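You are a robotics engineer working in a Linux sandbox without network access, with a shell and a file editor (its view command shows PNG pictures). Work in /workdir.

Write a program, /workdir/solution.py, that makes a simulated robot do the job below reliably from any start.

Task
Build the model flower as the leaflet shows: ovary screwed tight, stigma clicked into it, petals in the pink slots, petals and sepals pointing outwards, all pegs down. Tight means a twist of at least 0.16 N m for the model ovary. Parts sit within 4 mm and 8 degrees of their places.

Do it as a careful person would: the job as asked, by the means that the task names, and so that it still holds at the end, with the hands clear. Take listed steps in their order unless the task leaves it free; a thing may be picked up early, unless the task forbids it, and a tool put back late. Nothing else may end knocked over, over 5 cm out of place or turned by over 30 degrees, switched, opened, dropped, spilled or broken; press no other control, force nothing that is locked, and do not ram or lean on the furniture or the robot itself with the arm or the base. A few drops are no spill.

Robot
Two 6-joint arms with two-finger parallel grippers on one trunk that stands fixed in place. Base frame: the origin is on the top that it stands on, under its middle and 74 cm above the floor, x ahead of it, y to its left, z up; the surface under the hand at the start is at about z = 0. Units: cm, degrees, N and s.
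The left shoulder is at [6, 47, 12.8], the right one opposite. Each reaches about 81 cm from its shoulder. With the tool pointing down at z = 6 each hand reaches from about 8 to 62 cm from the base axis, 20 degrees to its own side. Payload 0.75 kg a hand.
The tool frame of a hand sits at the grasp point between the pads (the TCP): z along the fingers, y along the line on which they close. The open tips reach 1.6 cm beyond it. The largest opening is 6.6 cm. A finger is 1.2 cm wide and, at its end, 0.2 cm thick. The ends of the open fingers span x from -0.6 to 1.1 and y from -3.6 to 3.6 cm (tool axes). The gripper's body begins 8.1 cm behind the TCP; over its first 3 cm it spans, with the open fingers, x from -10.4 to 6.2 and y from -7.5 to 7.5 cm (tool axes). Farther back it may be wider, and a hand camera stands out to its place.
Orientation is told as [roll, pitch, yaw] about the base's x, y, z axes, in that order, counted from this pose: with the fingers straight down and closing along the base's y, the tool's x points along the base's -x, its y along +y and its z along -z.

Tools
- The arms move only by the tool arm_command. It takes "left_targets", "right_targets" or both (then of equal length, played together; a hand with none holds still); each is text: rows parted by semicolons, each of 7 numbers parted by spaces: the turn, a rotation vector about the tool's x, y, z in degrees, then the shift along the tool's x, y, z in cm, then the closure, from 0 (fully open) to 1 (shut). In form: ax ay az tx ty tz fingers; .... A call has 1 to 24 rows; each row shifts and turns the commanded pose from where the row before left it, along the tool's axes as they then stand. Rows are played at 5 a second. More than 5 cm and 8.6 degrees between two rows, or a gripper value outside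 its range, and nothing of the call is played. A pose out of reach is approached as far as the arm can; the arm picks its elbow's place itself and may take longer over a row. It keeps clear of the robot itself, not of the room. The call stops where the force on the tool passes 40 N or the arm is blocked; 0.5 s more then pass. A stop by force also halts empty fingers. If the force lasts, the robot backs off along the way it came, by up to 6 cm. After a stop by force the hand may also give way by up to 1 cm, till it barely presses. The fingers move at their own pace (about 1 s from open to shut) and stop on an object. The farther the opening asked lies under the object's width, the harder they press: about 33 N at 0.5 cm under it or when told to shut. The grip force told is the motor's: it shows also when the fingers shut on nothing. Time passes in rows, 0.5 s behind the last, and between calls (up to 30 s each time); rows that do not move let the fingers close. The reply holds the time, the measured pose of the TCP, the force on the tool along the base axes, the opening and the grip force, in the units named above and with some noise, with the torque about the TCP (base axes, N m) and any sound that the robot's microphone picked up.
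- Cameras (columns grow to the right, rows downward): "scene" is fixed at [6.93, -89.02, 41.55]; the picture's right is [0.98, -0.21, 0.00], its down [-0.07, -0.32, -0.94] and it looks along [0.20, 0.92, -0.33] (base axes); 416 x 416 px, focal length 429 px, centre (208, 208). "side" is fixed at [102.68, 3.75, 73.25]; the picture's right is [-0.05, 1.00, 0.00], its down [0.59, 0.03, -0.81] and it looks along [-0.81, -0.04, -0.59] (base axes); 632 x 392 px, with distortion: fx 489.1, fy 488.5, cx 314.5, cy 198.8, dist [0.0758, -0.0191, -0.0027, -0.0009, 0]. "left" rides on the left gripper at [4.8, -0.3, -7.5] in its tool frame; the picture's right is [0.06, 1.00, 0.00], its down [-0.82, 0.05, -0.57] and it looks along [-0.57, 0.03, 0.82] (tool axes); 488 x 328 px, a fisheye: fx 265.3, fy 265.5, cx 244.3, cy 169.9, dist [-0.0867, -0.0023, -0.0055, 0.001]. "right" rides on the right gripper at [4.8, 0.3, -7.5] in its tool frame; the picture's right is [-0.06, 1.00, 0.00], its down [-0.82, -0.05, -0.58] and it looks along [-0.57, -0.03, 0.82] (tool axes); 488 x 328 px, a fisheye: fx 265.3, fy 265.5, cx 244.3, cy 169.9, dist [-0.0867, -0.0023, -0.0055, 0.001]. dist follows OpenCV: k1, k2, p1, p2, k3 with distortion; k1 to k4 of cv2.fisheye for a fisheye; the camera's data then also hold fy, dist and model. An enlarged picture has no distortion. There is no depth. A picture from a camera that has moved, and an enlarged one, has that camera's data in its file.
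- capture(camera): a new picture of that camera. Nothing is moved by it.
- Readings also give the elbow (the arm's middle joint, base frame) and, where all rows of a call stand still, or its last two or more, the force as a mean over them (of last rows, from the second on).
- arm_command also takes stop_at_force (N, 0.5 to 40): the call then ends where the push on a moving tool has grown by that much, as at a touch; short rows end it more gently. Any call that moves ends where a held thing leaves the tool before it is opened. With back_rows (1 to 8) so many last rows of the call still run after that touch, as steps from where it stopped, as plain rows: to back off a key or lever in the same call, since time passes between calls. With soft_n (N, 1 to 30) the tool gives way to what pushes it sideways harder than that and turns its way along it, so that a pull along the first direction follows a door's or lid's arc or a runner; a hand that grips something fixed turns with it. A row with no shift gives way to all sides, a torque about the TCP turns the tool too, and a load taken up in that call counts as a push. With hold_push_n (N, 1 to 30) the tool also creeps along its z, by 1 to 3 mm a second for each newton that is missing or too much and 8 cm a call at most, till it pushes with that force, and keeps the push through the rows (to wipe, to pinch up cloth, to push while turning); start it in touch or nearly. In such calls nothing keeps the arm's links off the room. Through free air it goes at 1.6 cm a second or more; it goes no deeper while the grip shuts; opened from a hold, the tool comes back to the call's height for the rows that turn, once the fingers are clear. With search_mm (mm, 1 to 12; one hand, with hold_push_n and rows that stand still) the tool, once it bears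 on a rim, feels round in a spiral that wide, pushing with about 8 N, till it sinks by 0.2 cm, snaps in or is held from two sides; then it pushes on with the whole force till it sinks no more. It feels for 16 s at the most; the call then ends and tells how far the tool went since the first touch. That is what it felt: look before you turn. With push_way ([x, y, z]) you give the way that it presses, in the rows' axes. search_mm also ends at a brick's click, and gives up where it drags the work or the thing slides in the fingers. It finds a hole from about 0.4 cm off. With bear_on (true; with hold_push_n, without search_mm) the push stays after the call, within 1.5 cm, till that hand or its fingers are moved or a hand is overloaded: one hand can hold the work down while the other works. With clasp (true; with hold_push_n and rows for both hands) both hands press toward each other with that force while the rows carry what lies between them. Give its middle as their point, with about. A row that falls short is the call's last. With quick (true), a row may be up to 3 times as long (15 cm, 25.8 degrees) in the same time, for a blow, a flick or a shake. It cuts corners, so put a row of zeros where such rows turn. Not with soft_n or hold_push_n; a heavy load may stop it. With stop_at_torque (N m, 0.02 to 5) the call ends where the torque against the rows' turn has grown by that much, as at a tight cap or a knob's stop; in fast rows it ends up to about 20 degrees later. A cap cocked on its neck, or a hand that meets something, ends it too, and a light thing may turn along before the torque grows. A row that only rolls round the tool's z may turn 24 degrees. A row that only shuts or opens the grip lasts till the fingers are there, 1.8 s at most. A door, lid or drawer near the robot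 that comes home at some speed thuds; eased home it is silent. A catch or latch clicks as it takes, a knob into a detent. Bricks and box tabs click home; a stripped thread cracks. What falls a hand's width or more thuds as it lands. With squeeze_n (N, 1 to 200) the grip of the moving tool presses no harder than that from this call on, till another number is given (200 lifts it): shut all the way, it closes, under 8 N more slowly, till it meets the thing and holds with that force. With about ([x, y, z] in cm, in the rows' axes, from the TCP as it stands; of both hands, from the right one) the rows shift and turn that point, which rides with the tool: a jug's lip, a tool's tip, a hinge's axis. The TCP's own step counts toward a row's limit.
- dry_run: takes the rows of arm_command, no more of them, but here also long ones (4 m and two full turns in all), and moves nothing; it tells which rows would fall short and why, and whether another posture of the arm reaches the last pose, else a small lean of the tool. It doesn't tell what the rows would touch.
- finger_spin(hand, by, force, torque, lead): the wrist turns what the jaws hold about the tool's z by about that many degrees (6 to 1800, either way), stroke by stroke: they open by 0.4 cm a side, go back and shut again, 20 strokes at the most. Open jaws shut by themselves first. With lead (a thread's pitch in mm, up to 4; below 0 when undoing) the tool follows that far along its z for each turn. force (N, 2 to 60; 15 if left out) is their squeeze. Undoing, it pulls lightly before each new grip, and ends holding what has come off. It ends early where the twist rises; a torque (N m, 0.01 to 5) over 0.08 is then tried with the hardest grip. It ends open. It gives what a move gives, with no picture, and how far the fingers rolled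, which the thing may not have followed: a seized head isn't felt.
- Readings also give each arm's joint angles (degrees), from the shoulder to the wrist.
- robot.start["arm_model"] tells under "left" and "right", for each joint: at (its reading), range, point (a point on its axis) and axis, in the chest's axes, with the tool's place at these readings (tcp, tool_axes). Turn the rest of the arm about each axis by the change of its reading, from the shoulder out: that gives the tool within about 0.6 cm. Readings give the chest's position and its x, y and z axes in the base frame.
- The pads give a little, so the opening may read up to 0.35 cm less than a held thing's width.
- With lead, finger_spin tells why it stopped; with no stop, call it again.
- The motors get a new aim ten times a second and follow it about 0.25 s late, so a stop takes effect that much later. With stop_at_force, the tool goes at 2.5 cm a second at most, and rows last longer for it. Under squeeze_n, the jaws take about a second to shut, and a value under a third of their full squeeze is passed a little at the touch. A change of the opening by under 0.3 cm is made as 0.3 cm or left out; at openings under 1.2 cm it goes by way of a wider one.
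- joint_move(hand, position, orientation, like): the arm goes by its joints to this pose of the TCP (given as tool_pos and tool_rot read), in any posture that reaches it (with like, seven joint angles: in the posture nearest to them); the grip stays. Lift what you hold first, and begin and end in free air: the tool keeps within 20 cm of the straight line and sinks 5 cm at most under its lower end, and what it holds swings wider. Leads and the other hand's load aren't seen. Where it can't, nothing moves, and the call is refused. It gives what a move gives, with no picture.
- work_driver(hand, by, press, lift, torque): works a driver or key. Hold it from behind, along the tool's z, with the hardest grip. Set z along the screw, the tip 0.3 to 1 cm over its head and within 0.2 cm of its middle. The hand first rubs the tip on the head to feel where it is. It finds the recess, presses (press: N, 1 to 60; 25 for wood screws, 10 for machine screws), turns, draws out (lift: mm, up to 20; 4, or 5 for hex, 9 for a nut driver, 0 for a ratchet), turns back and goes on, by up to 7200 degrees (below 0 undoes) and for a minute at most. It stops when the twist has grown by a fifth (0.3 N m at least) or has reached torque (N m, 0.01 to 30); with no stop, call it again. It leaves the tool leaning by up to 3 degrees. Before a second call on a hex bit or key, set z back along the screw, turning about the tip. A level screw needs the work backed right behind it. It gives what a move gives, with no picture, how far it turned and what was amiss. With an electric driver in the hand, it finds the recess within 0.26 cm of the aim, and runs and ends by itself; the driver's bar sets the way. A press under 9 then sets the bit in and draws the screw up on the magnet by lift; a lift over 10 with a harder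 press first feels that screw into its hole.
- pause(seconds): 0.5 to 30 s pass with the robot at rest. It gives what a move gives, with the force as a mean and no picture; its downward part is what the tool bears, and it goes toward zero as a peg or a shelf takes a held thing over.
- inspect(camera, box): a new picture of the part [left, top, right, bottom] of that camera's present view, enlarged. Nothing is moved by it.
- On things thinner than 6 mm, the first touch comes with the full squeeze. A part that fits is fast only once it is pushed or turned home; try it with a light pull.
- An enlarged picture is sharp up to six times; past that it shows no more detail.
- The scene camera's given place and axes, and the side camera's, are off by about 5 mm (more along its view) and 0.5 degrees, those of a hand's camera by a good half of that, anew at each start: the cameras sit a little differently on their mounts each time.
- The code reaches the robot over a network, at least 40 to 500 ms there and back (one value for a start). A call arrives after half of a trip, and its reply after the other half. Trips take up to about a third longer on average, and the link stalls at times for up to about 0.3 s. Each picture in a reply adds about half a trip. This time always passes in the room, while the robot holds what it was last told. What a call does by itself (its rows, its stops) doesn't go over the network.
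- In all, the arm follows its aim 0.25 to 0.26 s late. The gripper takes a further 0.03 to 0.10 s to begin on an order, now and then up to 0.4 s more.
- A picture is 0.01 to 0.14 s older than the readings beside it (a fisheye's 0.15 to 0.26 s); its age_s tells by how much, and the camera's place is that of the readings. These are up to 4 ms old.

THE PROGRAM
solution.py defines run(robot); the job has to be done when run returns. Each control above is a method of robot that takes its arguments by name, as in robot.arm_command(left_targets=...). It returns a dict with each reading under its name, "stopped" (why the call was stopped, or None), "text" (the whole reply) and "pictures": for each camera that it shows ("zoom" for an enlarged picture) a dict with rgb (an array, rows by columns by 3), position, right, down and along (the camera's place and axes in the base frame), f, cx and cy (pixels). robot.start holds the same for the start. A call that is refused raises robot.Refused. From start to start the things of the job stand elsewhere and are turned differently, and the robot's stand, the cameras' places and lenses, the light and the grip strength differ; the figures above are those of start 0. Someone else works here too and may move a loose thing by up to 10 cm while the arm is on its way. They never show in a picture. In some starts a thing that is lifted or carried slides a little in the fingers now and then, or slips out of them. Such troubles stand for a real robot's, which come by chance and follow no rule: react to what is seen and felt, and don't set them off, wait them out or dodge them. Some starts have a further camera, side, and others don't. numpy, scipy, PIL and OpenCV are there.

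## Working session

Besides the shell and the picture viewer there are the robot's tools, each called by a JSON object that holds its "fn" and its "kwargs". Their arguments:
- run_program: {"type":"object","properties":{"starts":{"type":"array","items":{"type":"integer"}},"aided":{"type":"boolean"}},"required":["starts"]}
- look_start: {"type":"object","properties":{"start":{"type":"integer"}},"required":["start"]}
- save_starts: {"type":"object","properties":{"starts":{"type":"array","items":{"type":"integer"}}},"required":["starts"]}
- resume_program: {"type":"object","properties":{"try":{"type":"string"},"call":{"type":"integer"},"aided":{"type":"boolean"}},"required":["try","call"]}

Start 0 reads:
t: 0.0
left_tool_pos: [28.56, 4.12, 26.37]
left_tool_rot: [1.2, 0.6, -0.3]
left_wrist_force: [-0.1, 0.3, -0.8]
left_torque: [0.0, -0.02, -0.04]
left_gripper_width: 6.6
left_finger_force: 0.2
left_joint angles: [62.3, 32.7, 0.0, 34.7, 0.0, 113.9, 61.9]
left_elbow: [15.9, 28.19, 34.79]
right_tool_pos: [28.04, -21.61, 30.76]
right_tool_rot: [-0.7, 0.7, 0.2]
right_wrist_force: [-0.1, 0.5, 0.4]
right_torque: [-0.02, -0.01, 0.0]
right_gripper_width: 6.6
right_finger_force: 0.0
right_joint angles: [49.0, -1.9, 0.0, 76.9, 0.1, 105.9, 48.7]
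right_elbow: [9.32, -43.3, 43.02]
chest position: [0.01, 0.0, 12.82]
chest axes: [[1.0, 0.0, 0.0], [0.0, 1.0, 0.0], [0.0, 0.0, 1.0]]
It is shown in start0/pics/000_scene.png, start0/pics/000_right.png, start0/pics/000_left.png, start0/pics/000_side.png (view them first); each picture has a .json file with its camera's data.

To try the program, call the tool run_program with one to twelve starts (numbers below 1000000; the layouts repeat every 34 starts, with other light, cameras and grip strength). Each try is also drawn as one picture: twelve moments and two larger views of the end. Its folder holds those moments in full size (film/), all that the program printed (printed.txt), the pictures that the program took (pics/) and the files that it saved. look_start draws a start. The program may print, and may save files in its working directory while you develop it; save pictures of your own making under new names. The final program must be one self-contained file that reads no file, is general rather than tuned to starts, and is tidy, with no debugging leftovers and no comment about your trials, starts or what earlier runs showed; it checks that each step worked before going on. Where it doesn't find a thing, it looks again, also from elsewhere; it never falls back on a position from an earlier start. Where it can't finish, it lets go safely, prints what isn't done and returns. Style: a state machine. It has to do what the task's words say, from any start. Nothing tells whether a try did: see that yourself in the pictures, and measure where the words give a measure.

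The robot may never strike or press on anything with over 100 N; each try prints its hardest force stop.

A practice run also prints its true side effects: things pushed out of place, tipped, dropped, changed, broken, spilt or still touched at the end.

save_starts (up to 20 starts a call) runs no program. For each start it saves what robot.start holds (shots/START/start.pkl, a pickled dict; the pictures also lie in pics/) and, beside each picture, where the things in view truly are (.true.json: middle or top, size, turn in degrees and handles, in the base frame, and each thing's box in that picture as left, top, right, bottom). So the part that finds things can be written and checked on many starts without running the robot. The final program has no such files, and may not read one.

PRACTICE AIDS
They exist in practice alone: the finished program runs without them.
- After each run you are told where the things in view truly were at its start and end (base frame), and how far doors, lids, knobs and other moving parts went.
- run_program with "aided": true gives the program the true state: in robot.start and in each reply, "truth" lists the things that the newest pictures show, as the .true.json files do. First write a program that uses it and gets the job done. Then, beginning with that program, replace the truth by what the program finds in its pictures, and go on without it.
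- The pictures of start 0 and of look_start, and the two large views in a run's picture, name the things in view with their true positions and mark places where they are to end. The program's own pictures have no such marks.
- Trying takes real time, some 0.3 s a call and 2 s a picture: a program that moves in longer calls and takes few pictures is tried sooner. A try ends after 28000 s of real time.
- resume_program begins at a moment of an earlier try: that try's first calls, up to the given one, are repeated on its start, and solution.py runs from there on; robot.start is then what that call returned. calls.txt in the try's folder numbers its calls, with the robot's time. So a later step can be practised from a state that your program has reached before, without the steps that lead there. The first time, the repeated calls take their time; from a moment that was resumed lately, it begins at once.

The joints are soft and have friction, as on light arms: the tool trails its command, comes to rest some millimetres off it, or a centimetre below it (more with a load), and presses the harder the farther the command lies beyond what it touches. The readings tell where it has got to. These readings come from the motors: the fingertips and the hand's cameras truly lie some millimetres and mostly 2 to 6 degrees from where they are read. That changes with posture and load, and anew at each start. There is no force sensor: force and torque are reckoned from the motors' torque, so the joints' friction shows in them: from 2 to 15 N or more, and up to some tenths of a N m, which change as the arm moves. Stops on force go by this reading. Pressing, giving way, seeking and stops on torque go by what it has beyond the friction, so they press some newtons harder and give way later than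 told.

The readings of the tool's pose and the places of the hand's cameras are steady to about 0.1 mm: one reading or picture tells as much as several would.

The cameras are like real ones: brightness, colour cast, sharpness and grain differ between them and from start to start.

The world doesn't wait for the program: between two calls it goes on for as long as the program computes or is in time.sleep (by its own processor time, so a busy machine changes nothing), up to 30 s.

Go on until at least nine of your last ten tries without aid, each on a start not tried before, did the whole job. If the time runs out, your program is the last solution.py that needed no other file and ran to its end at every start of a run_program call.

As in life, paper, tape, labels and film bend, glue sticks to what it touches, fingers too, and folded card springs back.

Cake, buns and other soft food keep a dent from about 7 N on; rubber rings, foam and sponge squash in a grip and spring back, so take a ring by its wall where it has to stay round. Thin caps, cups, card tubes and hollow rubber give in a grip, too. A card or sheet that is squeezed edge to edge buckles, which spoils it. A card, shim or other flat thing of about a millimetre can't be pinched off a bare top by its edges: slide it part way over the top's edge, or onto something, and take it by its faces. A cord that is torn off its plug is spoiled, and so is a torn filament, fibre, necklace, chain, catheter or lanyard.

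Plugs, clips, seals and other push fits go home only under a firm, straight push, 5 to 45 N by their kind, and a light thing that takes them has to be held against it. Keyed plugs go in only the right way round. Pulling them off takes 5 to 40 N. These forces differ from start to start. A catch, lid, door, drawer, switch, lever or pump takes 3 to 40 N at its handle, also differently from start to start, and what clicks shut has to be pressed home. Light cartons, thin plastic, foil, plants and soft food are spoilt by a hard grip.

```bash
cd /workdir; ls -laR . | head -50; for f in start0/pics/*.json; do echo $f; cat $f; echo; done; nproc; free -g; python3 -c "import sys, numpy, scipy, cv2, PIL; print(sys.version, numpy.__version__, scipy.__version__, cv2.__version__, PIL.__version__)"
```

```text
.:
total 16
drwxr-xr-x  4 agent agent 4096 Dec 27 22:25 .
drwxr-xr-x 22 root  root  4096 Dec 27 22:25 ..
drwxr-xr-x  2 agent agent 4096 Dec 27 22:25 pics
drwxr-xr-x  3 agent agent 4096 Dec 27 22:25 start0

./pics:
total 8
drwxr-xr-x 2 agent agent 4096 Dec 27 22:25 .
drwxr-xr-x 4 agent agent 4096 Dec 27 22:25 ..

./start0:
total 12
drwxr-xr-x 3 agent agent 4096 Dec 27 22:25 .
drwxr-xr-x 4 agent agent 4096 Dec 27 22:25 ..
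drwxr-xr-x 2 agent agent 4096 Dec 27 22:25 pics

./start0/pics:
total 1084
drwxr-xr-x 2 agent agent   4096 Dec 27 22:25 .
drwxr-xr-x 3 agent agent   4096 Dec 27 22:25 ..
-rw-r--r-- 1 agent agent    270 Jan  1  1970 000_left.json
-rw-r--r-- 1 agent agent 216846 Jan  1  1970 000_left.png
-rw-r--r-- 1 agent agent    275 Jan  1  1970 000_right.json
-rw-r--r-- 1 agent agent 203447 Jan  1  1970 000_right.png
-rw-r--r-- 1 agent agent    194 Jan  1  1970 000_scene.json
-rw-r--r-- 1 agent agent 309150 Jan  1  1970 000_scene.png
-rw-r--r-- 1 agent agent    275 Jan  1  1970 000_side.json
-rw-r--r-- 1 agent agent 348286 Jan  1  1970 000_side.png
start0/pics/000_left.json
{"position": [24.01, 3.62, 34.01], "right": [-0.0526, 0.9984, 0.0204], "down": [0.8226, 0.0317, 0.5677], "along": [0.5661, 0.0467, -0.823], "f": 265.3, "cx": 244.3, "cy": 169.9, "fy": 265.5, "dist": [-0.0867, -0.0023, -0.0055, 0.001], "model": "fisheye", "age_s": 0.188}
start0/pics/000_right.json
{"position": [23.27, -21.29, 38.34], "right": [0.0569, 0.9983, -0.0133], "down": [0.8235, -0.0394, 0.5659], "along": [0.5645, -0.0431, -0.8243], "f": 265.3, "cx": 244.3, "cy": 169.9, "fy": 265.5, "dist": [-0.0867, -0.0023, -0.0055, 0.001], "model": "fisheye", "age_s": 0.225}
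start0/pics/000_scene.json
{"position": [6.93, -89.02, 41.55], "right": [0.9769, -0.2137, 0.0], "down": [-0.071, -0.3247, -0.9431], "along": [0.2016, 0.9214, -0.3324], "f": 428.8, "cx": 208.0, "cy": 208.0, "age_s": 0.067}
start0/pics/000_side.json
{"position": [102.68, 3.75, 73.25], "right": [-0.0468, 0.9989, 0.0], "down": [0.5861, 0.0275, -0.8098], "along": [-0.8089, -0.0379, -0.5867], "f": 489.1, "cx": 314.5, "cy": 198.8, "fy": 488.5, "dist": [0.0758, -0.0191, -0.0027, -0.0009, 0], "model": "radial", "age_s": 0.102}
2
               total        used        free      shared  buff/cache   available
Mem:               3           0           3           0           0           3
Swap:              0           0           0
3.13.15 (main, Aug  5 2026, 12:25:43) [GCC 15.3.0] 2.3.5 1.16.1 4.12.0 12.3.0
```

View /workdir/start0/pics/000_scene.png

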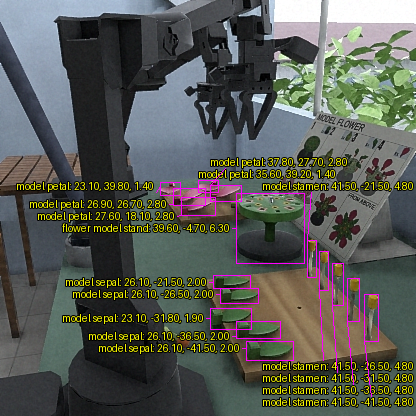

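View /workdir/start0/pics/000_right.png

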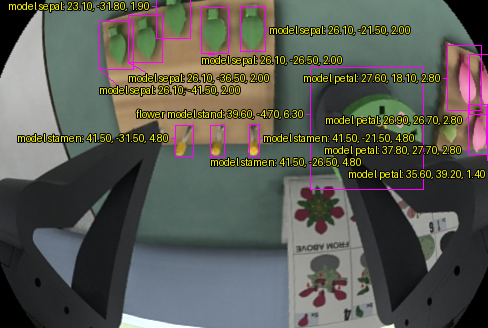

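View /workdir/start0/pics/000_left.png

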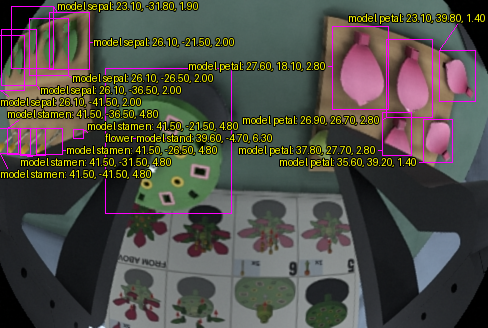

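View /workdir/start0/pics/000_side.png

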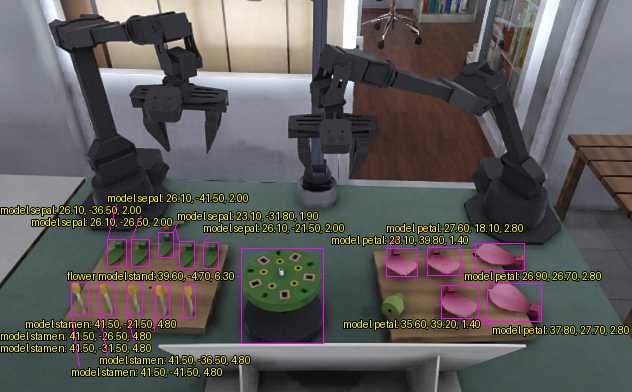

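{"fn": "save_starts", "kwargs": {"starts": [0,1,2,3,4,5,6,7,8,9,10,11,12,13,14,15,16,17,18,19]}}

```text
shots/0: start.pkl, pics/000_scene.true.json, pics/000_right.true.json, pics/000_left.true.json, pics/000_side.true.json
shots/1: start.pkl, pics/000_scene.true.json, pics/000_right.true.json, pics/000_left.true.json, pics/000_side.true.json
shots/2: start.pkl, pics/000_scene.true.json, pics/000_right.true.json, pics/000_left.true.json, pics/000_side.true.json
shots/3: start.pkl, pics/000_scene.true.json, pics/000_right.true.json, pics/000_left.true.json, pics/000_side.true.json
shots/4: start.pkl, pics/000_scene.true.json, pics/000_right.true.json, pics/000_left.true.json, pics/000_side.true.json
shots/5: start.pkl, pics/000_scene.true.json, pics/000_right.true.json, pics/000_left.true.json, pics/000_side.true.json
shots/6: start.pkl, pics/000_scene.true.json, pics/000_right.true.json, pics/000_left.true.json, pics/000_side.true.json
shots/7: start.pkl, pics/000_scene.true.json, pics/000_right.true.json, pics/000_left.true.json, pics/000_side.true.json
shots/8: start.pkl, pics/000_scene.true.json, pics/000_right.true.json, pics/000_left.true.json, pics/000_side.true.json
shots/9: start.pkl, pics/000_scene.true.json, pics/000_right.true.json, pics/000_left.true.json, pics/000_side.true.json
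shots/10: start.pkl, pics/000_scene.true.json, pics/000_right.true.json, pics/000_left.true.json, pics/000_side.true.json
shots/11: start.pkl, pics/000_scene.true.json, pics/000_right.true.json, pics/000_left.true.json, pics/000_side.true.json
shots/12: start.pkl, pics/000_scene.true.json, pics/000_right.true.json, pics/000_left.true.json, pics/000_side.true.json
shots/13: start.pkl, pics/000_scene.true.json, pics/000_right.true.json, pics/000_left.true.json, pics/000_side.true.json
shots/14: start.pkl, pics/000_scene.true.json, pics/000_right.true.json, pics/000_left.true.json, pics/000_side.true.json
shots/15: start.pkl, pics/000_scene.true.json, pics/000_right.true.json, pics/000_left.true.json, pics/000_side.true.json
shots/16: start.pkl, pics/000_scene.true.json, pics/000_right.true.json, pics/000_left.true.json, pics/000_side.true.json
shots/17: start.pkl, pics/000_scene.true.json, pics/000_right.true.json, pics/000_left.true.json, pics/000_side.true.json
shots/18: start.pkl, pics/000_scene.true.json, pics/000_right.true.json, pics/000_left.true.json, pics/000_side.true.json
shots/19: start.pkl, pics/000_scene.true.json, pics/000_right.true.json, pics/000_left.true.json, pics/000_side.true.json
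```

{"fn": "look_start", "kwargs": {"start": 1}}

```text
t: 0.0
left_tool_pos: [28.22, 6.46, 28.72]
left_tool_rot: [1.2, 0.6, -0.4]
left_wrist_force: [-1.0, 0.8, -0.5]
left_torque: [-0.04, 0.0, -0.03]
left_gripper_width: 6.61
left_finger_force: 0.2
left_joint angles: [61.3, 27.8, 0.0, 38.4, 0.0, 115.2, 60.8]
left_elbow: [15.31, 30.1, 36.59]
right_tool_pos: [32.32, -13.96, 26.49]
right_tool_rot: [-0.8, 0.7, 0.5]
right_wrist_force: [0.0, 0.2, -0.6]
right_torque: [-0.05, 0.0, 0.0]
right_gripper_width: 6.61
right_finger_force: 0.1
right_joint angles: [51.4, 14.5, 0.0, 63.8, 0.0, 102.9, 50.9]
right_elbow: [14.31, -36.61, 40.41]
chest position: [0.01, 0.03, 12.81]
chest axes: [[1.0, 0.0, 0.0], [0.0, 1.0, 0.0], [0.0, 0.0, 1.0]]
pictures: runs/002_start1/pics/000_scene.png, runs/002_start1/pics/000_right.png, runs/002_start1/pics/000_left.png, runs/002_start1/pics/000_side.png
```

```bash
cd /workdir; ls -R shots/0 runs | head -40; cat shots/0/pics/000_side.true.json; echo; python3 -c "
import pickle
d=pickle.load(open('shots/0/start.pkl','rb'))
for k,v in d.items():
    if k=='pictures':
        for c,p in v.items(): print(c,{a:(b if a!='rgb' else b.shape) for a,b in p.items()})
    else: print(k,v)
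"
```

```text
runs:
002_start1

runs/002_start1:
pics

runs/002_start1/pics:
000_left.json
000_left.png
000_right.json
000_right.png
000_scene.json
000_scene.png
000_side.json
000_side.png

shots/0:
pics
start.pkl

shots/0/pics:
000_left.json
000_left.png
000_left.true.json
000_right.json
000_right.png
000_right.true.json
000_scene.json
000_scene.png
000_scene.true.json
000_side.json
000_side.png
000_side.true.json
{"time_s": 0.0, "things": [{"name": "flower model stand", "centre": [39.6, -4.7, 6.3], "size": [15.0, 15.0, 12.5], "yaw": -78.0, "tilt": 0, "foot_top_z": [0.0, 12.5], "box": [241, 248, 323, 343]}, {"name": "model petal", "centre": [23.1, 39.8, 1.4], "size": [6.2, 9.3, 5.1], "yaw": 166.0, "tilt": 18, "foot_top_z": [-2.4, 5.3], "box": [475, 243, 524, 270]}, {"name": "model sepal", "centre": [26.1, -21.5, 2.0], "size": [3.0, 6.7, 3.4], "yaw": -90.0, "tilt": 3, "foot_top_z": [0.1, 3.9], "box": [203, 242, 218, 268]}, {"name": "model stamen", "centre": [41.5, -21.5, 4.8], "size": [1.3, 1.3, 8.8], "yaw": -90.0, "tilt": 0, "foot_top_z": [0.5, 9.2], "box": [183, 285, 195, 317]}, {"name": "model petal", "centre": [26.9, 26.7, 2.8], "size": [6.2, 9.3, 5.1], "yaw": -85.0, "tilt": 4, "foot_top_z": [0.0, 5.7], "box": [427, 247, 460, 275]}, {"name": "model sepal", "centre": [26.1, -26.5, 2.0], "size": [3.0, 6.7, 3.4], "yaw": -90.0, "tilt": 3, "foot_top_z": [0.1, 3.9], "box": [179, 241, 194, 268]}, {"name": "model stamen", "centre": [41.5, -26.5, 4.8], "size": [1.3, 1.3, 8.8], "yaw": -90.0, "tilt": 0, "foot_top_z": [0.5, 9.2], "box": [155, 284, 169, 316]}, {"name": "model petal", "centre": [27.6, 18.1, 2.8], "size": [6.2, 9.3, 5.1], "yaw": -85.0, "tilt": 4, "foot_top_z": [0.0, 5.7], "box": [386, 248, 417, 276]}, {"name": "model sepal", "centre": [23.1, -31.8, 1.9], "size": [3.0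, 6.7, 3.4], "yaw": -87.0, "tilt": 7, "foot_top_z": [-0.1, 3.8], "box": [158, 232, 173, 257]}, {"name": "model stamen", "centre": [41.5, -31.5, 4.8], "size": [1.3, 1.3, 8.8], "yaw": -90.0, "tilt": 0, "foot_top_z": [0.5, 9.2], "box": [127, 283, 142, 315]}, {"name": "model petal", "centre": [35.6, 39.2, 1.4], "size": [6.2, 9.3, 5.1], "yaw": 146.0, "tilt": 19, "foot_top_z": [-2.8, 5.6], "box": [487, 283, 541, 321]}, {"name": "model sepal", "centre": [26.1, -36.5, 2.0], "size": [3.0, 6.7, 3.4], "yaw": -90.0, "tilt": 3, "foot_top_z": [0.1, 3.9], "box": [131, 239, 149, 266]}, {"name": "model stamen", "centre": [41.5, -36.5, 4.8], "size": [1.3, 1.3, 8.8], "yaw": -90.0, "tilt": 0, "foot_top_z": [0.5, 9.2], "box": [99, 283, 115, 314]}, {"name": "model petal", "centre": [37.8, 27.7, 2.8], "size": [6.2, 9.3, 5.1], "yaw": -85.0, "tilt": 4, "foot_top_z": [0.0, 5.7], "box": [441, 285, 478, 318]}, {"name": "model sepal", "centre": [26.1, -41.5, 2.0], "size": [3.0, 6.7, 3.4], "yaw": -90.0, "tilt": 3, "foot_top_z": [0.1, 3.9], "box": [107, 239, 126, 266]}, {"name": "model stamen", "centre": [41.5, -41.5, 4.8], "size": [1.3, 1.3, 8.8], "yaw": -90.0, "tilt": 0, "foot_top_z": [0.5, 9.2], "box": [71, 282, 88, 314]}]}
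stopped None
text t: 0.0
left_tool_pos: [28.56, 4.12, 26.37]
left_tool_rot: [1.2, 0.6, -0.3]
left_wrist_force: [-0.1, 0.3, -0.8]
left_torque: [0.0, -0.02, -0.04]
left_gripper_width: 6.6
left_finger_force: 0.2
left_joint angles: [62.3, 32.7, 0.0, 34.7, 0.0, 113.9, 61.9]
left_elbow: [15.9, 28.19, 34.79]
right_tool_pos: [28.04, -21.61, 30.76]
right_tool_rot: [-0.7, 0.7, 0.2]
right_wrist_force: [-0.1, 0.5, 0.4]
right_torque: [-0.02, -0.01, 0.0]
right_gripper_width: 6.6
right_finger_force: 0.0
right_joint angles: [49.0, -1.9, 0.0, 76.9, 0.1, 105.9, 48.7]
right_elbow: [9.32, -43.3, 43.02]
chest position: [0.01, 0.0, 12.82]
chest axes: [[1.0, 0.0, 0.0], [0.0, 1.0, 0.0], [0.0, 0.0, 1.0]]
t 0.0
left_tool_pos [28.56, 4.12, 26.37]
left_tool_rot [1.2, 0.6, -0.3]
left_wrist_force [-0.1, 0.3, -0.8]
left_torque [0.0, -0.02, -0.04]
left_gripper_width 6.6
left_finger_force 0.2
left_joint angles [62.3, 32.7, 0.0, 34.7, 0.0, 113.9, 61.9]
left_elbow [15.9, 28.19, 34.79]
right_tool_pos [28.04, -21.61, 30.76]
right_tool_rot [-0.7, 0.7, 0.2]
right_wrist_force [-0.1, 0.5, 0.4]
right_torque [-0.02, -0.01, 0.0]
right_gripper_width 6.6
right_finger_force 0.0
right_joint angles [49.0, -1.9, 0.0, 76.9, 0.1, 105.9, 48.7]
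right_elbow [9.32, -43.3, 43.02]
chest position [0.01, 0.0, 12.82]
chest axes [[1.0, 0.0, 0.0], [0.0, 1.0, 0.0], [0.0, 0.0, 1.0]]
scene {'position': array([  6.93, -89.02,  41.55]), 'right': array([ 0.9769, -0.2137,  0.    ]), 'down': array([-0.071 , -0.3247, -0.9431]), 'along': array([ 0.2016,  0.9214, -0.3324]), 'f': 428.8, 'cx': 208.0, 'cy': 208.0, 'age_s': 0.067, 'rgb': (416, 416, 3)}
right {'position': array([ 23.27, -21.29,  38.34]), 'right': array([ 0.0569,  0.9983, -0.0133]), 'down': array([ 0.8235, -0.0394,  0.5659]), 'along': array([ 0.5645, -0.0431, -0.8243]), 'f': 265.3, 'cx': 244.3, 'cy': 169.9, 'fy': 265.5, 'dist': array([-0.0867, -0.0023, -0.0055,  0.001 ]), 'model': 'fisheye', 'age_s': 0.225, 'rgb': (328, 488, 3)}
left {'position': array([24.01,  3.62, 34.01]), 'right': array([-0.0526,  0.9984,  0.0204]), 'down': array([0.8226, 0.0317, 0.5677]), 'along': array([ 0.5661,  0.0467, -0.823 ]), 'f': 265.3, 'cx': 244.3, 'cy': 169.9, 'fy': 265.5, 'dist': array([-0.0867, -0.0023, -0.0055,  0.001 ]), 'model': 'fisheye', 'age_s': 0.188, 'rgb': (328, 488, 3)}
side {'position': array([102.68,   3.75,  73.25]), 'right': array([-0.0468,  0.9989,  0.    ]), 'down': array([ 0.5861,  0.0275, -0.8098]), 'along': array([-0.8089, -0.0379, -0.5867]), 'f': 489.1, 'cx': 314.5, 'cy': 198.8, 'fy': 488.5, 'dist': array([ 0.0758, -0.0191, -0.0027, -0.0009,  0.    ]), 'model': 'radial', 'age_s': 0.102, 'rgb': (392, 632, 3)}
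arm_model {'left': {'at': [62.25, 32.71, 0.0, 34.73, 0.02, 113.9, 61.89], 'range': [[-175.0, 175.0], [-104.0, 70.0], [0.0, 0.0], [2.0, 178.0], [-175.0, 175.0], [-105.0, 126.0], [-175.0, 175.0]], 'point': [[6.0, 47.0, -4.8], [6.0, 47.0, 0.0], [6.0, 47.0, 0.0], [15.88, 28.22, 22.03], [24.48, 11.87, 29.7], [28.78, 3.7, 33.54], [28.66, 3.92, 23.06]], 'axis': [[0.0, 0.0, -1.0], [0.885, 0.4656, 0.0], [0.0, 0.0, 0.0], [0.885, 0.4656, 0.0], [-0.4299, 0.8173, -0.3836], [0.8851, 0.4654, -0.0003], [0.0112, -0.0207, 0.9997]], 'slides': [False, False, False, False, False, False, False], 'tcp': [28.56, 4.11, 13.57], 'tool_axes': [[-0.9999, 0.0055, 0.0105], [0.0057, 0.9998, 0.0206], [-0.0104, 0.0207, -0.9997]]}, 'right': {'at': [48.98, -1.88, 0.0, 76.9, 0.1, 105.95, 48.72], 'range': [[-175.0, 175.0], [-104.0, 70.0], [0.0, 0.0], [2.0, 178.0], [-175.0, 175.0], [-105.0, 126.0], [-175.0, 175.0]], 'point': [[6.0, -47.0, -4.8], [6.0, -47.0, 0.0], [6.0, -47.0, 0.0], [9.26, -43.25, 30.18], [21.94, -28.67, 35.35], [28.28, -21.39, 37.93], [28.15, -21.51, 27.46]], 'axis': [[0.0, 0.0, 1.0], [-0.7545, 0.6563, 0.0], [0.0, 0.0, 0.0], [-0.7545, 0.6563, 0.0], [0.634, 0.7288, 0.2584], [-0.7548, 0.656, 0.0016], [-0.0124, -0.0118, -0.9999]], 'slides': [False, False, False, False, False, False, False], 'tcp': [28.04, -21.62, 17.96], 'tool_axes': [[-0.9999, -0.0042, 0.0116], [-0.0043, 0.9999, -0.0117], [-0.0116, -0.0117, -0.9999]]}}
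```

View /workdir/runs/002_start1/pics/000_side.png

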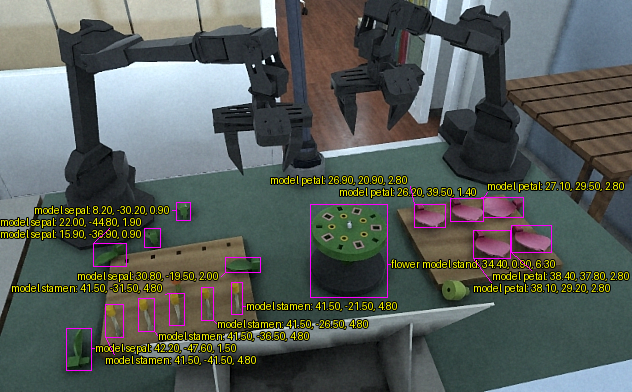

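{"fn": "save_starts", "kwargs": {"starts": [20,21,22,23,24,25,26,27,28,29,30,31,32,33]}}

```text
shots/20: start.pkl, pics/000_scene.true.json, pics/000_right.true.json, pics/000_left.true.json, pics/000_side.true.json
shots/21: start.pkl, pics/000_scene.true.json, pics/000_right.true.json, pics/000_left.true.json, pics/000_side.true.json
shots/22: start.pkl, pics/000_scene.true.json, pics/000_right.true.json, pics/000_left.true.json, pics/000_side.true.json
shots/23: start.pkl, pics/000_scene.true.json, pics/000_right.true.json, pics/000_left.true.json, pics/000_side.true.json
shots/24: start.pkl, pics/000_scene.true.json, pics/000_right.true.json, pics/000_left.true.json, pics/000_side.true.json
shots/25: start.pkl, pics/000_scene.true.json, pics/000_right.true.json, pics/000_left.true.json, pics/000_side.true.json
shots/26: start.pkl, pics/000_scene.true.json, pics/000_right.true.json, pics/000_left.true.json, pics/000_side.true.json
shots/27: start.pkl, pics/000_scene.true.json, pics/000_right.true.json, pics/000_left.true.json, pics/000_side.true.json
shots/28: start.pkl, pics/000_scene.true.json, pics/000_right.true.json, pics/000_left.true.json, pics/000_side.true.json
shots/29: start.pkl, pics/000_scene.true.json, pics/000_right.true.json, pics/000_left.true.json, pics/000_side.true.json
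shots/30: start.pkl, pics/000_scene.true.json, pics/000_right.true.json, pics/000_left.true.json, pics/000_side.true.json
shots/31: start.pkl, pics/000_scene.true.json, pics/000_right.true.json, pics/000_left.true.json, pics/000_side.true.json
shots/32: start.pkl, pics/000_scene.true.json, pics/000_right.true.json, pics/000_left.true.json, pics/000_side.true.json
shots/33: start.pkl, pics/000_scene.true.json, pics/000_right.true.json, pics/000_left.true.json, pics/000_side.true.json
```

```bash
cd /workdir; mkdir -p dev view; cat > dev/summ.py <<'E'
import json,glob,pickle,sys
for s in range(34):
    try: d=pickle.load(open(f'shots/{s}/start.pkl','rb'))
    except: continue
    T={}
    for f in glob.glob(f'shots/{s}/pics/*.true.json'):
        for t in json.load(open(f))['things']:
            T[(t['name'],tuple(t['centre']))]=t
    print('==',s,list(d['pictures']),d['left_tool_pos'],d['right_tool_pos'])
    for k in sorted(T):
        t=T[k]; print('   ',t['name'],t['centre'],t['size'],t['yaw'],t['tilt'],t['foot_top_z'],{a:b for a,b in t.items() if a not in('name','centre','size','yaw','tilt','foot_top_z','box')} or '')
E
python3 dev/summ.py | head -150
```

```text
== 0 ['scene', 'right', 'left', 'side'] [28.56, 4.12, 26.37] [28.04, -21.61, 30.76]
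    flower model stand [39.6, -4.7, 6.3] [15.0, 15.0, 12.5] -78.0 0 [0.0, 12.5] 
    model petal [23.1, 39.8, 1.4] [6.2, 9.3, 5.1] 166.0 18 [-2.4, 5.3] 
    model petal [26.9, 26.7, 2.8] [6.2, 9.3, 5.1] -85.0 4 [0.0, 5.7] 
    model petal [27.6, 18.1, 2.8] [6.2, 9.3, 5.1] -85.0 4 [0.0, 5.7] 
    model petal [35.6, 39.2, 1.4] [6.2, 9.3, 5.1] 146.0 19 [-2.8, 5.6] 
    model petal [37.8, 27.7, 2.8] [6.2, 9.3, 5.1] -85.0 4 [0.0, 5.7] 
    model sepal [23.1, -31.8, 1.9] [3.0, 6.7, 3.4] -87.0 7 [-0.1, 3.8] 
    model sepal [26.1, -41.5, 2.0] [3.0, 6.7, 3.4] -90.0 3 [0.1, 3.9] 
    model sepal [26.1, -36.5, 2.0] [3.0, 6.7, 3.4] -90.0 3 [0.1, 3.9] 
    model sepal [26.1, -26.5, 2.0] [3.0, 6.7, 3.4] -90.0 3 [0.1, 3.9] 
    model sepal [26.1, -21.5, 2.0] [3.0, 6.7, 3.4] -90.0 3 [0.1, 3.9] 
    model stamen [41.5, -41.5, 4.8] [1.3, 1.3, 8.8] -90.0 0 [0.5, 9.2] 
    model stamen [41.5, -36.5, 4.8] [1.3, 1.3, 8.8] -90.0 0 [0.5, 9.2] 
    model stamen [41.5, -31.5, 4.8] [1.3, 1.3, 8.8] -90.0 0 [0.5, 9.2] 
    model stamen [41.5, -26.5, 4.8] [1.3, 1.3, 8.8] -90.0 0 [0.5, 9.2] 
    model stamen [41.5, -21.5, 4.8] [1.3, 1.3, 8.8] -90.0 0 [0.5, 9.2] 
== 1 ['scene', 'right', 'left', 'side'] [28.22, 6.46, 28.72] [32.32, -13.96, 26.49]
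    flower model stand [34.4, 0.9, 6.3] [15.0, 15.0, 12.5] -15.0 0 [0.0, 12.5] 
    model petal [26.2, 39.5, 1.4] [6.2, 9.3, 5.1] -174.0 19 [-2.8, 5.6] 
    model petal [26.9, 20.9, 2.8] [6.2, 9.3, 5.1] -91.0 4 [0.0, 5.7] 
    model petal [27.1, 29.5, 2.8] [6.2, 9.3, 5.1] -91.0 4 [0.0, 5.7] 
    model petal [38.1, 29.2, 2.8] [6.2, 9.3, 5.1] -91.0 4 [0.0, 5.7] 
    model petal [38.4, 37.8, 2.8] [6.2, 9.3, 5.1] -91.0 4 [0.0, 5.7] 
    model sepal [8.2, -30.2, 0.9] [3.0, 6.7, 3.4] 92.0 20 [-1.8, 3.6] 
    model sepal [15.9, -36.9, 0.9] [3.0, 6.7, 3.4] 102.0 20 [-1.8, 3.6] 
    model sepal [22.0, -44.8, 1.9] [3.0, 6.7, 3.4] -136.0 11 [-0.3, 4.1] 
    model sepal [30.8, -19.5, 2.0] [3.0, 6.7, 3.4] -179.0 7 [-0.1, 4.1] 
    model sepal [42.2, -47.6, 1.5] [3.0, 6.7, 3.4] -5.0 90 [-0.8, 3.8] 
    model stamen [41.5, -41.5, 4.8] [1.3, 1.3, 8.8] -90.0 0 [0.5, 9.2] 
    model stamen [41.5, -36.5, 4.8] [1.3, 1.3, 8.8] -90.0 0 [0.5, 9.2] 
    model stamen [41.5, -31.5, 4.8] [1.3, 1.3, 8.8] -90.0 0 [0.5, 9.2] 
    model stamen [41.5, -26.5, 4.8] [1.3, 1.3, 8.8] -90.0 0 [0.5, 9.2] 
    model stamen [41.5, -21.5, 4.8] [1.3, 1.3, 8.8] -90.0 0 [0.5, 9.2] 
== 2 ['scene', 'right', 'left', 'side'] [31.9, 15.27, 26.52] [30.49, -17.8, 26.6]
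    flower model stand [28.3, 1.1, 6.3] [15.0, 15.0, 12.5] -132.0 0 [0.0, 12.5] 
    model petal [27.5, 19.9, 2.8] [6.2, 9.3, 5.1] -90.0 4 [0.0, 5.7] 
    model petal [27.5, 28.5, 2.8] [6.2, 9.3, 5.1] -90.0 4 [0.0, 5.7] 
    model petal [27.5, 37.1, 2.8] [6.2, 9.3, 5.1] -90.0 3 [0.0, 5.7] 
    model petal [38.5, 28.5, 2.8] [6.2, 9.3, 5.1] -90.0 4 [0.0, 5.7] 
    model petal [38.5, 37.1, 2.8] [6.2, 9.3, 5.1] -90.0 4 [0.0, 5.7] 
    model sepal [18.0, -28.6, 0.9] [3.0, 6.7, 3.4] 179.0 20 [-1.8, 3.6] 
    model sepal [26.8, -33.6, 2.0] [3.0, 6.7, 3.4] -92.0 3 [0.1, 3.9] 
    model sepal [27.2, -23.6, 2.0] [3.0, 6.7, 3.4] -92.0 3 [0.1, 3.9] 
    model sepal [27.3, -18.6, 2.0] [3.0, 6.7, 3.4] -92.0 3 [0.1, 3.9] 
    model sepal [45.7, -41.2, 1.5] [3.0, 6.7, 3.4] 88.0 90 [-0.8, 3.8] 
    model stamen [42.0, -39.2, 4.8] [1.3, 1.3, 8.8] -92.0 0 [0.5, 9.2] 
    model stamen [42.2, -34.2, 4.8] [1.3, 1.3, 8.8] -92.0 0 [0.5, 9.2] 
    model stamen [42.4, -29.2, 4.8] [1.3, 1.3, 8.8] -92.0 0 [0.5, 9.2] 
    model stamen [42.6, -24.2, 4.8] [1.3, 1.3, 8.8] -92.0 0 [0.5, 9.2] 
    model stamen [42.7, -19.2, 4.8] [1.3, 1.3, 8.8] -92.0 0 [0.5, 9.2] 
== 3 ['scene', 'right', 'left', 'side'] [32.46, 14.07, 26.5] [33.6, -10.63, 26.41]
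    flower model stand [30.3, 5.7, 6.3] [15.0, 15.0, 12.5] -121.0 0 [0.0, 12.5] 
    model petal [21.2, 26.0, 2.8] [6.2, 9.3, 5.1] -100.0 4 [0.0, 5.7] 
    model petal [22.7, 34.5, 2.8] [6.2, 9.3, 5.1] -100.0 4 [0.0, 5.7] 
    model petal [24.1, 43.0, 2.8] [6.2, 9.3, 5.1] -100.0 4 [0.0, 5.7] 
    model petal [33.5, 32.7, 2.8] [6.2, 9.3, 5.1] -100.0 4 [0.0, 5.7] 
    model petal [39.4, 43.2, 1.4] [6.2, 9.3, 5.1] 169.0 19 [-2.8, 5.6] 
    model sepal [4.8, -23.5, 0.9] [3.0, 6.7, 3.4] 65.0 20 [-1.8, 3.6] 
    model sepal [11.6, -30.7, 0.9] [3.0, 6.7, 3.4] 0.0 20 [-1.8, 3.6] 
    model sepal [21.1, -21.5, 2.0] [3.0, 6.7, 3.4] -90.0 3 [0.2, 3.9] 
    model sepal [28.6, -14.0, 2.0] [3.0, 6.7, 3.4] -138.0 28 [-0.6, 4.6] 
    model sepal [36.1, -41.6, 1.5] [3.0, 6.7, 3.4] 6.0 90 [-0.8, 3.8] 
    model stamen [36.5, -36.5, 4.8] [1.3, 1.3, 8.8] -90.0 0 [0.5, 9.2] 
    model stamen [36.5, -31.5, 4.8] [1.3, 1.3, 8.8] -90.0 0 [0.5, 9.2] 
    model stamen [36.5, -26.5, 4.8] [1.3, 1.3, 8.8] -90.0 0 [0.5, 9.2] 
    model stamen [36.5, -21.5, 4.8] [1.3, 1.3, 8.8] -90.0 0 [0.5, 9.2] 
    model stamen [36.5, -16.5, 4.8] [1.3, 1.3, 8.8] -90.0 0 [0.5, 9.2] 
== 4 ['scene', 'right', 'left', 'side'] [28.43, 5.08, 26.44] [30.93, -16.95, 26.54]
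    flower model stand [32.1, -1.8, 6.3] [15.0, 15.0, 12.5] -165.0 0 [0.0, 12.5] 
    model petal [21.2, 31.9, 1.4] [6.2, 9.3, 5.1] -87.0 19 [-2.8, 5.6] 
    model petal [28.1, 23.9, 2.8] [6.2, 9.3, 5.1] -81.0 4 [0.0, 5.7] 
    model petal [29.4, 15.4, 2.8] [6.2, 9.3, 5.1] -81.0 4 [0.0, 5.7] 
    model petal [37.6, 34.0, 2.8] [6.2, 9.3, 5.1] -81.0 4 [0.0, 5.7] 
    model petal [38.9, 25.6, 2.8] [6.2, 9.3, 5.1] -81.0 4 [0.0, 5.7] 
    model sepal [12.7, -25.8, 0.9] [3.0, 6.7, 3.4] -21.0 20 [-1.8, 3.6] 
    model sepal [22.9, -41.4, 1.9] [3.0, 6.7, 3.4] -111.0 7 [-0.1, 3.8] 
    model sepal [26.0, -19.8, 2.0] [3.0, 6.7, 3.4] -89.0 3 [0.2, 3.9] 
    model sepal [26.1, -24.8, 2.0] [3.0, 6.7, 3.4] -89.0 3 [0.1, 3.9] 
    model sepal [26.3, -34.8, 2.0] [3.0, 6.7, 3.4] -89.0 3 [0.2, 3.9] 
    model stamen [41.5, -24.5, 4.8] [1.3, 1.3, 8.8] -89.0 0 [0.5, 9.2] 
    model stamen [41.5, -19.5, 4.8] [1.3, 1.3, 8.8] -89.0 0 [0.5, 9.2] 
    model stamen [41.6, -29.5, 4.8] [1.3, 1.3, 8.8] -89.0 0 [0.5, 9.2] 
    model stamen [41.7, -34.5, 4.8] [1.3, 1.3, 8.8] -89.0 0 [0.5, 9.2] 
    model stamen [41.8, -39.5, 4.8] [1.3, 1.3, 8.8] -89.0 0 [0.5, 9.2] 
== 5 ['scene', 'right', 'left', 'side'] [27.95, 7.05, 26.41] [30.38, -18.1, 29.78]
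    flower model stand [29.7, 0.1, 6.3] [15.0, 15.0, 12.5] 29.0 0 [0.0, 12.5] 
    model petal [24.8, 37.9, 2.8] [6.2, 9.3, 5.1] -87.0 3 [0.0, 5.7] 
    model petal [25.3, 29.3, 2.8] [6.2, 9.3, 5.1] -87.0 4 [0.0, 5.7] 
    model petal [25.8, 20.7, 2.8] [6.2, 9.3, 5.1] -87.0 4 [0.0, 5.7] 
    model petal [35.8, 38.5, 2.8] [6.2, 9.3, 5.1] -87.0 4 [0.0, 5.7] 
    model petal [36.3, 29.9, 2.8] [6.2, 9.3, 5.1] -87.0 4 [0.0, 5.7] 
    model sepal [12.0, -29.2, 0.9] [3.0, 6.7, 3.4] -152.0 20 [-1.8, 3.6] 
    model sepal [26.7, -21.4, 2.0] [3.0, 6.7, 3.4] -82.0 3 [0.1, 3.9] 
    model sepal [27.4, -26.3, 2.0] [3.0, 6.7, 3.4] -82.0 3 [0.1, 3.9] 
    model sepal [28.1, -31.3, 2.0] [3.0, 6.7, 3.4] -82.0 4 [0.1, 3.9] 
    model sepal [29.5, -41.2, 2.0] [3.0, 6.7, 3.4] -82.0 3 [0.1, 3.9] 
    model stamen [42.0, -19.2, 4.8] [1.3, 1.3, 8.8] -82.0 0 [0.5, 9.2] 
    model stamen [42.7, -24.1, 4.8] [1.3, 1.3, 8.8] -82.0 0 [0.5, 9.2] 
    model stamen [43.4, -29.1, 4.8] [1.3, 1.3, 8.8] -82.0 0 [0.5, 9.2] 
    model stamen [44.1, -34.0, 4.8] [1.3, 1.3, 8.8] -82.0 0 [0.5, 9.2] 
    model stamen [44.8, -39.0, 4.8] [1.3, 1.3, 8.8] -82.0 0 [0.5, 9.2] 
== 6 ['scene', 'right', 'left', 'side'] [33.74, 10.62, 26.43] [31.1, -16.73, 26.51]
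    flower model stand [27.7, -2.2, 6.3] [15.0, 15.0, 12.5] 85.0 0 [0.0, 12.5] 
    model petal [25.6, 41.5, 1.4] [6.2, 9.3, 5.1] -125.0 19 [-2.8, 5.6] 
    model petal [26.4, 20.2, 2.8] [6.2, 9.3, 5.1] -94.0 4 [0.0, 5.7] 
    model petal [26.9, 28.8, 2.8] [6.2, 9.3, 5.1] -94.0 4 [0.0, 5.7] 
    model petal [37.9, 28.1, 2.8] [6.2, 9.3, 5.1] -94.0 4 [0.0, 5.7] 
    model petal [38.4, 36.7, 2.8] [6.2, 9.3, 5.1] -94.0 4 [0.0, 5.7] 
    model sepal [10.4, -28.1, 0.9] [3.0, 6.7, 3.4] 102.0 20 [-1.8, 3.6] 
    model sepal [14.2, -34.9, 0.9] [3.0, 6.7, 3.4] 69.0 20 [-1.8, 3.6] 
    model sepal [23.8, -16.5, 1.5] [3.0, 6.7, 3.4] 164.0 90 [-0.8, 3.8] 
    model sepal [28.6, -25.7, 2.0] [3.0, 6.7, 3.4] -86.0 3 [0.2, 3.9] 
    model sepal [36.7, -47.9, 1.2] [3.0, 6.7, 3.4] 105.0 168 [-1.1, 3.6] 
    model stamen [43.6, -19.6, 4.8] [1.3, 1.3, 8.8] -86.0 0 [0.5, 9.2] 
    model stamen [44.0, -24.6, 4.8] [1.3, 1.3, 8.8] -86.0 0 [0.5, 9.2] 
    model stamen [44.3, -29.6, 4.8] [1.3, 1.3, 8.8] -86.0 0 [0.5, 9.2] 
    model stamen [44.7, -34.6, 4.8] [1.3, 1.3, 8.8] -86.0 0 [0.5, 9.2] 
    model stamen [45.0, -39.6, 4.8] [1.3, 1.3, 8.8] -86.0 0 [0.5, 9.2] 
== 7 ['scene', 'right', 'left', 'side'] [27.49, 8.89, 29.49] [29.56, -19.49, 30.43]
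    flower model stand [27.5, -2.7, 6.3] [15.0, 15.0, 12.5] 64.0 0 [0.0, 12.5] 
    model petal [25.0, 32.5, 2.8] [6.2, 9.3, 5.1] -70.0 3 [0.0, 5.7] 
    model petal [27.9, 24.4, 2.8] [6.2, 9.3, 5.1] -70.0 4 [0.0, 5.7] 
    model petal [30.8, 16.3, 2.8] [6.2, 9.3, 5.1] -70.0 4 [0.0, 5.7] 
    model petal [35.4, 36.2, 2.8] [6.2, 9.3, 5.1] -70.0 4 [0.0, 5.7] 
    model petal [38.3, 28.1, 2.8] [6.2, 9.3, 5.1] -70.0 4 [0.0, 5.7] 
    model sepal [16.4, -28.5, 0.9] [3.0, 6.7, 3.4] 7.0 20 [-1.8, 3.6] 
    model sepal [21.1, -37.7, 1.8] [3.0, 6.7, 3.4] -45.0 2 [0.0, 3.6] 
    model sepal [26.1, -26.5, 2.0] [3.0, 6.7, 3.4] -90.0 3 [0.2, 3.9] 
    model sepal [26.1, -21.5, 2.0] [3.0, 6.7, 3.4] -90.0 3 [0.1, 3.9] 
    model sepal [33.4, -43.4, 1.9] [3.0, 6.7, 3.4] -27.0 7 [-0.1, 3.8] 
    model stamen [41.5, -41.5, 4.8] [1.3, 1.3, 8.8] -90.0 0 [0.5, 9.2] 
    model stamen [41.5, -36.5, 4.8] [1.3, 1.3, 8.8] -90.0 0 [0.5, 9.2] 
    model stamen [41.5, -31.5, 4.8] [1.3, 1.3, 8.8] -90.0 0 [0.5, 9.2] 
    model stamen [41.5, -26.5, 4.8] [1.3, 1.3, 8.8] -90.0 0 [0.5, 9.2] 
    model stamen [41.5, -21.5, 4.8] [1.3, 1.3, 8.8] -90.0 0 [0.5, 9.2] 
== 8 ['scene', 'right', 'left', 'side'] [34.01, 9.48, 26.43] [29.82, -19.02, 26.6]
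    flower model stand [33.8, -2.3, 6.3] [15.0, 15.0, 12.5] -22.0 0 [0.0, 12.5] 
    model petal [23.0, 41.7, 1.4] [6.2, 9.3, 5.1] -55.0 19 [-2.8, 5.6] 
    model petal [26.8, 20.7, 2.8] [6.2, 9.3, 5.1] -92.0 4 [0.0, 5.7] 
    model petal [27.2, 29.3, 2.8] [6.2, 9.3, 5.1] -92.0 4 [0.0, 5.7] 
    model petal [38.2, 28.8, 2.8] [6.2, 9.3, 5.1] -92.0 4 [0.0, 5.7] 
    model petal [38.5, 37.4, 2.8] [6.2, 9.3, 5.1] -92.0 4 [0.0, 5.7] 
    model sepal [11.3, -29.8, 0.9] [3.0, 6.7, 3.4] -47.0 20 [-1.8, 3.6] 
    model sepal [27.9, -40.9, 2.0] [3.0, 6.7, 3.4] -93.0 3 [0.1, 3.9] 
    model sepal [28.2, -35.9, 2.0] [3.0, 6.7, 3.4] -93.0 3 [0.1, 3.9] 
    model sepal [28.7, -25.9, 2.0] [3.0, 6.7, 3.4] -93.0 3 [0.1, 3.9] 
    model sepal [29.0, -20.9, 2.0] [3.0, 6.7, 3.4] -93.0 3 [0.1, 3.9] 
    model stamen [43.3, -41.7, 4.8] [1.3, 1.3, 8.8] -93.0 0 [0.5, 9.2] 
    model stamen [43.6, -36.7, 4.8] [1.3, 1.3, 8.8] -93.0 0 [0.5, 9.2] Traceback (most recent call last):
  File "/workdir/dev/summ.py", line 11, in <module>
    t=T[k]; print('   ',t['name'],t['centre'],t['size'],t['yaw'],t['tilt'],t['foot_top_z'],{a:b for a,b in t.items() if a not in('name','centre','size','yaw','tilt','foot_top_z','box')} or '')
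            ~~~~~^^^^^^^^^^^^^^^^^^^^^^^^^^^^^^^^^^^^^^^^^^^^^^^^^^^^^^^^^^^^^^^^^^^^^^^^^^^^^^^^^^^^^^^^^^^^^^^^^^^^^^^^^^^^^^^^^^^^^^^^^^^^^^^^^^^^^^^^^^^^^^^^^^^^^^^^^^^^^^^^^^^^^^^^^^^^^^^
BrokenPipeError: [Errno 32] Broken pipe
```

```bash
cd /workdir; python3 dev/summ.py > dev/summ.txt; grep == dev/summ.txt; awk '/sepal|petal/{print $2,$(NF-2)}' dev/summ.txt | sort | uniq -c | sort -k2,2 -k3,3n; grep -v -E "sepal|petal|stamen|stand|==" dev/summ.txt | head -30; grep stamen dev/summ.txt | awk '{print $(NF-2)}' | sort | uniq -c
cat > solution.py <<'E'
def run(robot):
    for cam,boxes in (("scene",[[280,100,416,270],[225,175,325,275],[150,165,250,230],[200,260,300,370],[295,230,395,350]]),
                      ("side",[[230,240,335,345],[370,235,545,345],[60,225,235,335],[375,280,425,330]]),
                      ("left",[[100,180,400,328],[100,80,240,220],[310,10,488,180]])):
        for b in boxes:
            r=robot.inspect(camera=cam,box=b)
            print(r["text"])
            print({k:v for k,v in r["pictures"]["zoom"].items() if k!="rgb"}, r["pictures"]["zoom"]["rgb"].shape)
E
```

```text
== 0 ['scene', 'right', 'left', 'side'] [28.56, 4.12, 26.37] [28.04, -21.61, 30.76]
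== 1 ['scene', 'right', 'left', 'side'] [28.22, 6.46, 28.72] [32.32, -13.96, 26.49]
== 2 ['scene', 'right', 'left', 'side'] [31.9, 15.27, 26.52] [30.49, -17.8, 26.6]
== 3 ['scene', 'right', 'left', 'side'] [32.46, 14.07, 26.5] [33.6, -10.63, 26.41]
== 4 ['scene', 'right', 'left', 'side'] [28.43, 5.08, 26.44] [30.93, -16.95, 26.54]
== 5 ['scene', 'right', 'left', 'side'] [27.95, 7.05, 26.41] [30.38, -18.1, 29.78]
== 6 ['scene', 'right', 'left', 'side'] [33.74, 10.62, 26.43] [31.1, -16.73, 26.51]
== 7 ['scene', 'right', 'left', 'side'] [27.49, 8.89, 29.49] [29.56, -19.49, 30.43]
== 8 ['scene', 'right', 'left', 'side'] [34.01, 9.48, 26.43] [29.82, -19.02, 26.6]
== 9 ['scene', 'right', 'left', 'side'] [33.65, 10.6, 26.37] [29.91, -18.82, 26.59]
== 10 ['scene', 'right', 'left', 'side'] [32.89, 13.09, 26.46] [30.36, -18.08, 26.55]
== 11 ['scene', 'right', 'left', 'side'] [33.38, 11.46, 26.49] [27.0, -10.12, 30.05]
== 12 ['scene', 'right', 'left', 'side'] [33.51, 11.24, 26.43] [30.27, -18.27, 29.81]
== 13 ['scene', 'right', 'left', 'side'] [32.78, 13.26, 26.46] [31.19, -16.71, 29.63]
== 14 ['scene', 'right', 'left', 'side'] [32.43, 14.08, 26.5] [32.83, -12.83, 26.51]
== 15 ['scene', 'right', 'left', 'side'] [33.85, 10.24, 26.4] [26.26, -11.94, 29.4]
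== 16 ['scene', 'right', 'left', 'side'] [29.87, 19.03, 26.56] [28.06, -6.42, 26.4]
== 17 ['scene', 'right', 'left', 'side'] [27.24, 9.79, 29.13] [31.41, -16.01, 26.51]
== 18 ['scene', 'right', 'left', 'side'] [34.19, 8.96, 26.42] [31.21, -16.45, 26.54]
== 19 ['scene', 'right', 'left', 'side'] [33.39, 11.44, 26.41] [32.86, -12.61, 26.42]
== 20 ['scene', 'right', 'left', 'side'] [33.2, 12.22, 26.43] [29.54, -19.49, 26.59]
== 21 ['scene', 'right', 'left', 'side'] [33.73, 10.44, 26.36] [30.41, -17.98, 26.58]
== 22 ['scene', 'right', 'left', 'side'] [33.67, 10.84, 26.44] [30.48, -17.82, 26.56]
== 23 ['scene', 'right', 'left', 'side'] [27.28, 9.63, 29.4] [30.66, -17.54, 26.53]
== 24 ['scene', 'right', 'left', 'side'] [33.67, 10.58, 26.43] [29.97, -18.77, 26.59]
== 25 ['scene', 'right', 'left', 'side'] [30.98, 17.08, 26.53] [26.18, -12.2, 29.32]
== 26 ['scene', 'right', 'left', 'side'] [33.55, 11.03, 26.44] [32.33, -14.15, 26.45]
== 27 ['scene', 'right', 'left', 'side'] [26.88, 10.7, 28.89] [26.57, -11.19, 30.57]
== 28 ['scene', 'right', 'left', 'side'] [33.66, 10.81, 26.39] [29.16, -20.02, 26.65]
== 29 ['scene', 'right', 'left', 'side'] [34.03, 9.4, 26.38] [29.05, -20.09, 26.58]
== 30 ['scene', 'right', 'left', 'side'] [33.78, 10.41, 26.4] [29.17, -19.93, 26.6]
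== 31 ['scene', 'right', 'left', 'side'] [28.52, 4.52, 26.42] [30.97, -16.89, 26.56]
== 32 ['scene', 'right', 'left', 'side'] [28.62, 3.91, 26.35] [32.58, -26.21, 26.63]
== 33 ['scene', 'right', 'left', 'side'] [29.94, 18.86, 26.6] [32.78, -12.77, 26.46]
     12 petal 3
    124 petal 4
     11 petal 18
     18 petal 19
      1 petal 33
      1 petal 34
      1 petal 35
      2 petal 36
      1 sepal 1
      1 sepal 2
     98 sepal 3
      9 sepal 4
      1 sepal 5
      1 sepal 6
     10 sepal 7
      1 sepal 8
      1 sepal 11
      1 sepal 19
     36 sepal 20
      1 sepal 24
      1 sepal 28
      1 sepal 29
      5 sepal 90
      2 sepal 168
    170 0
```

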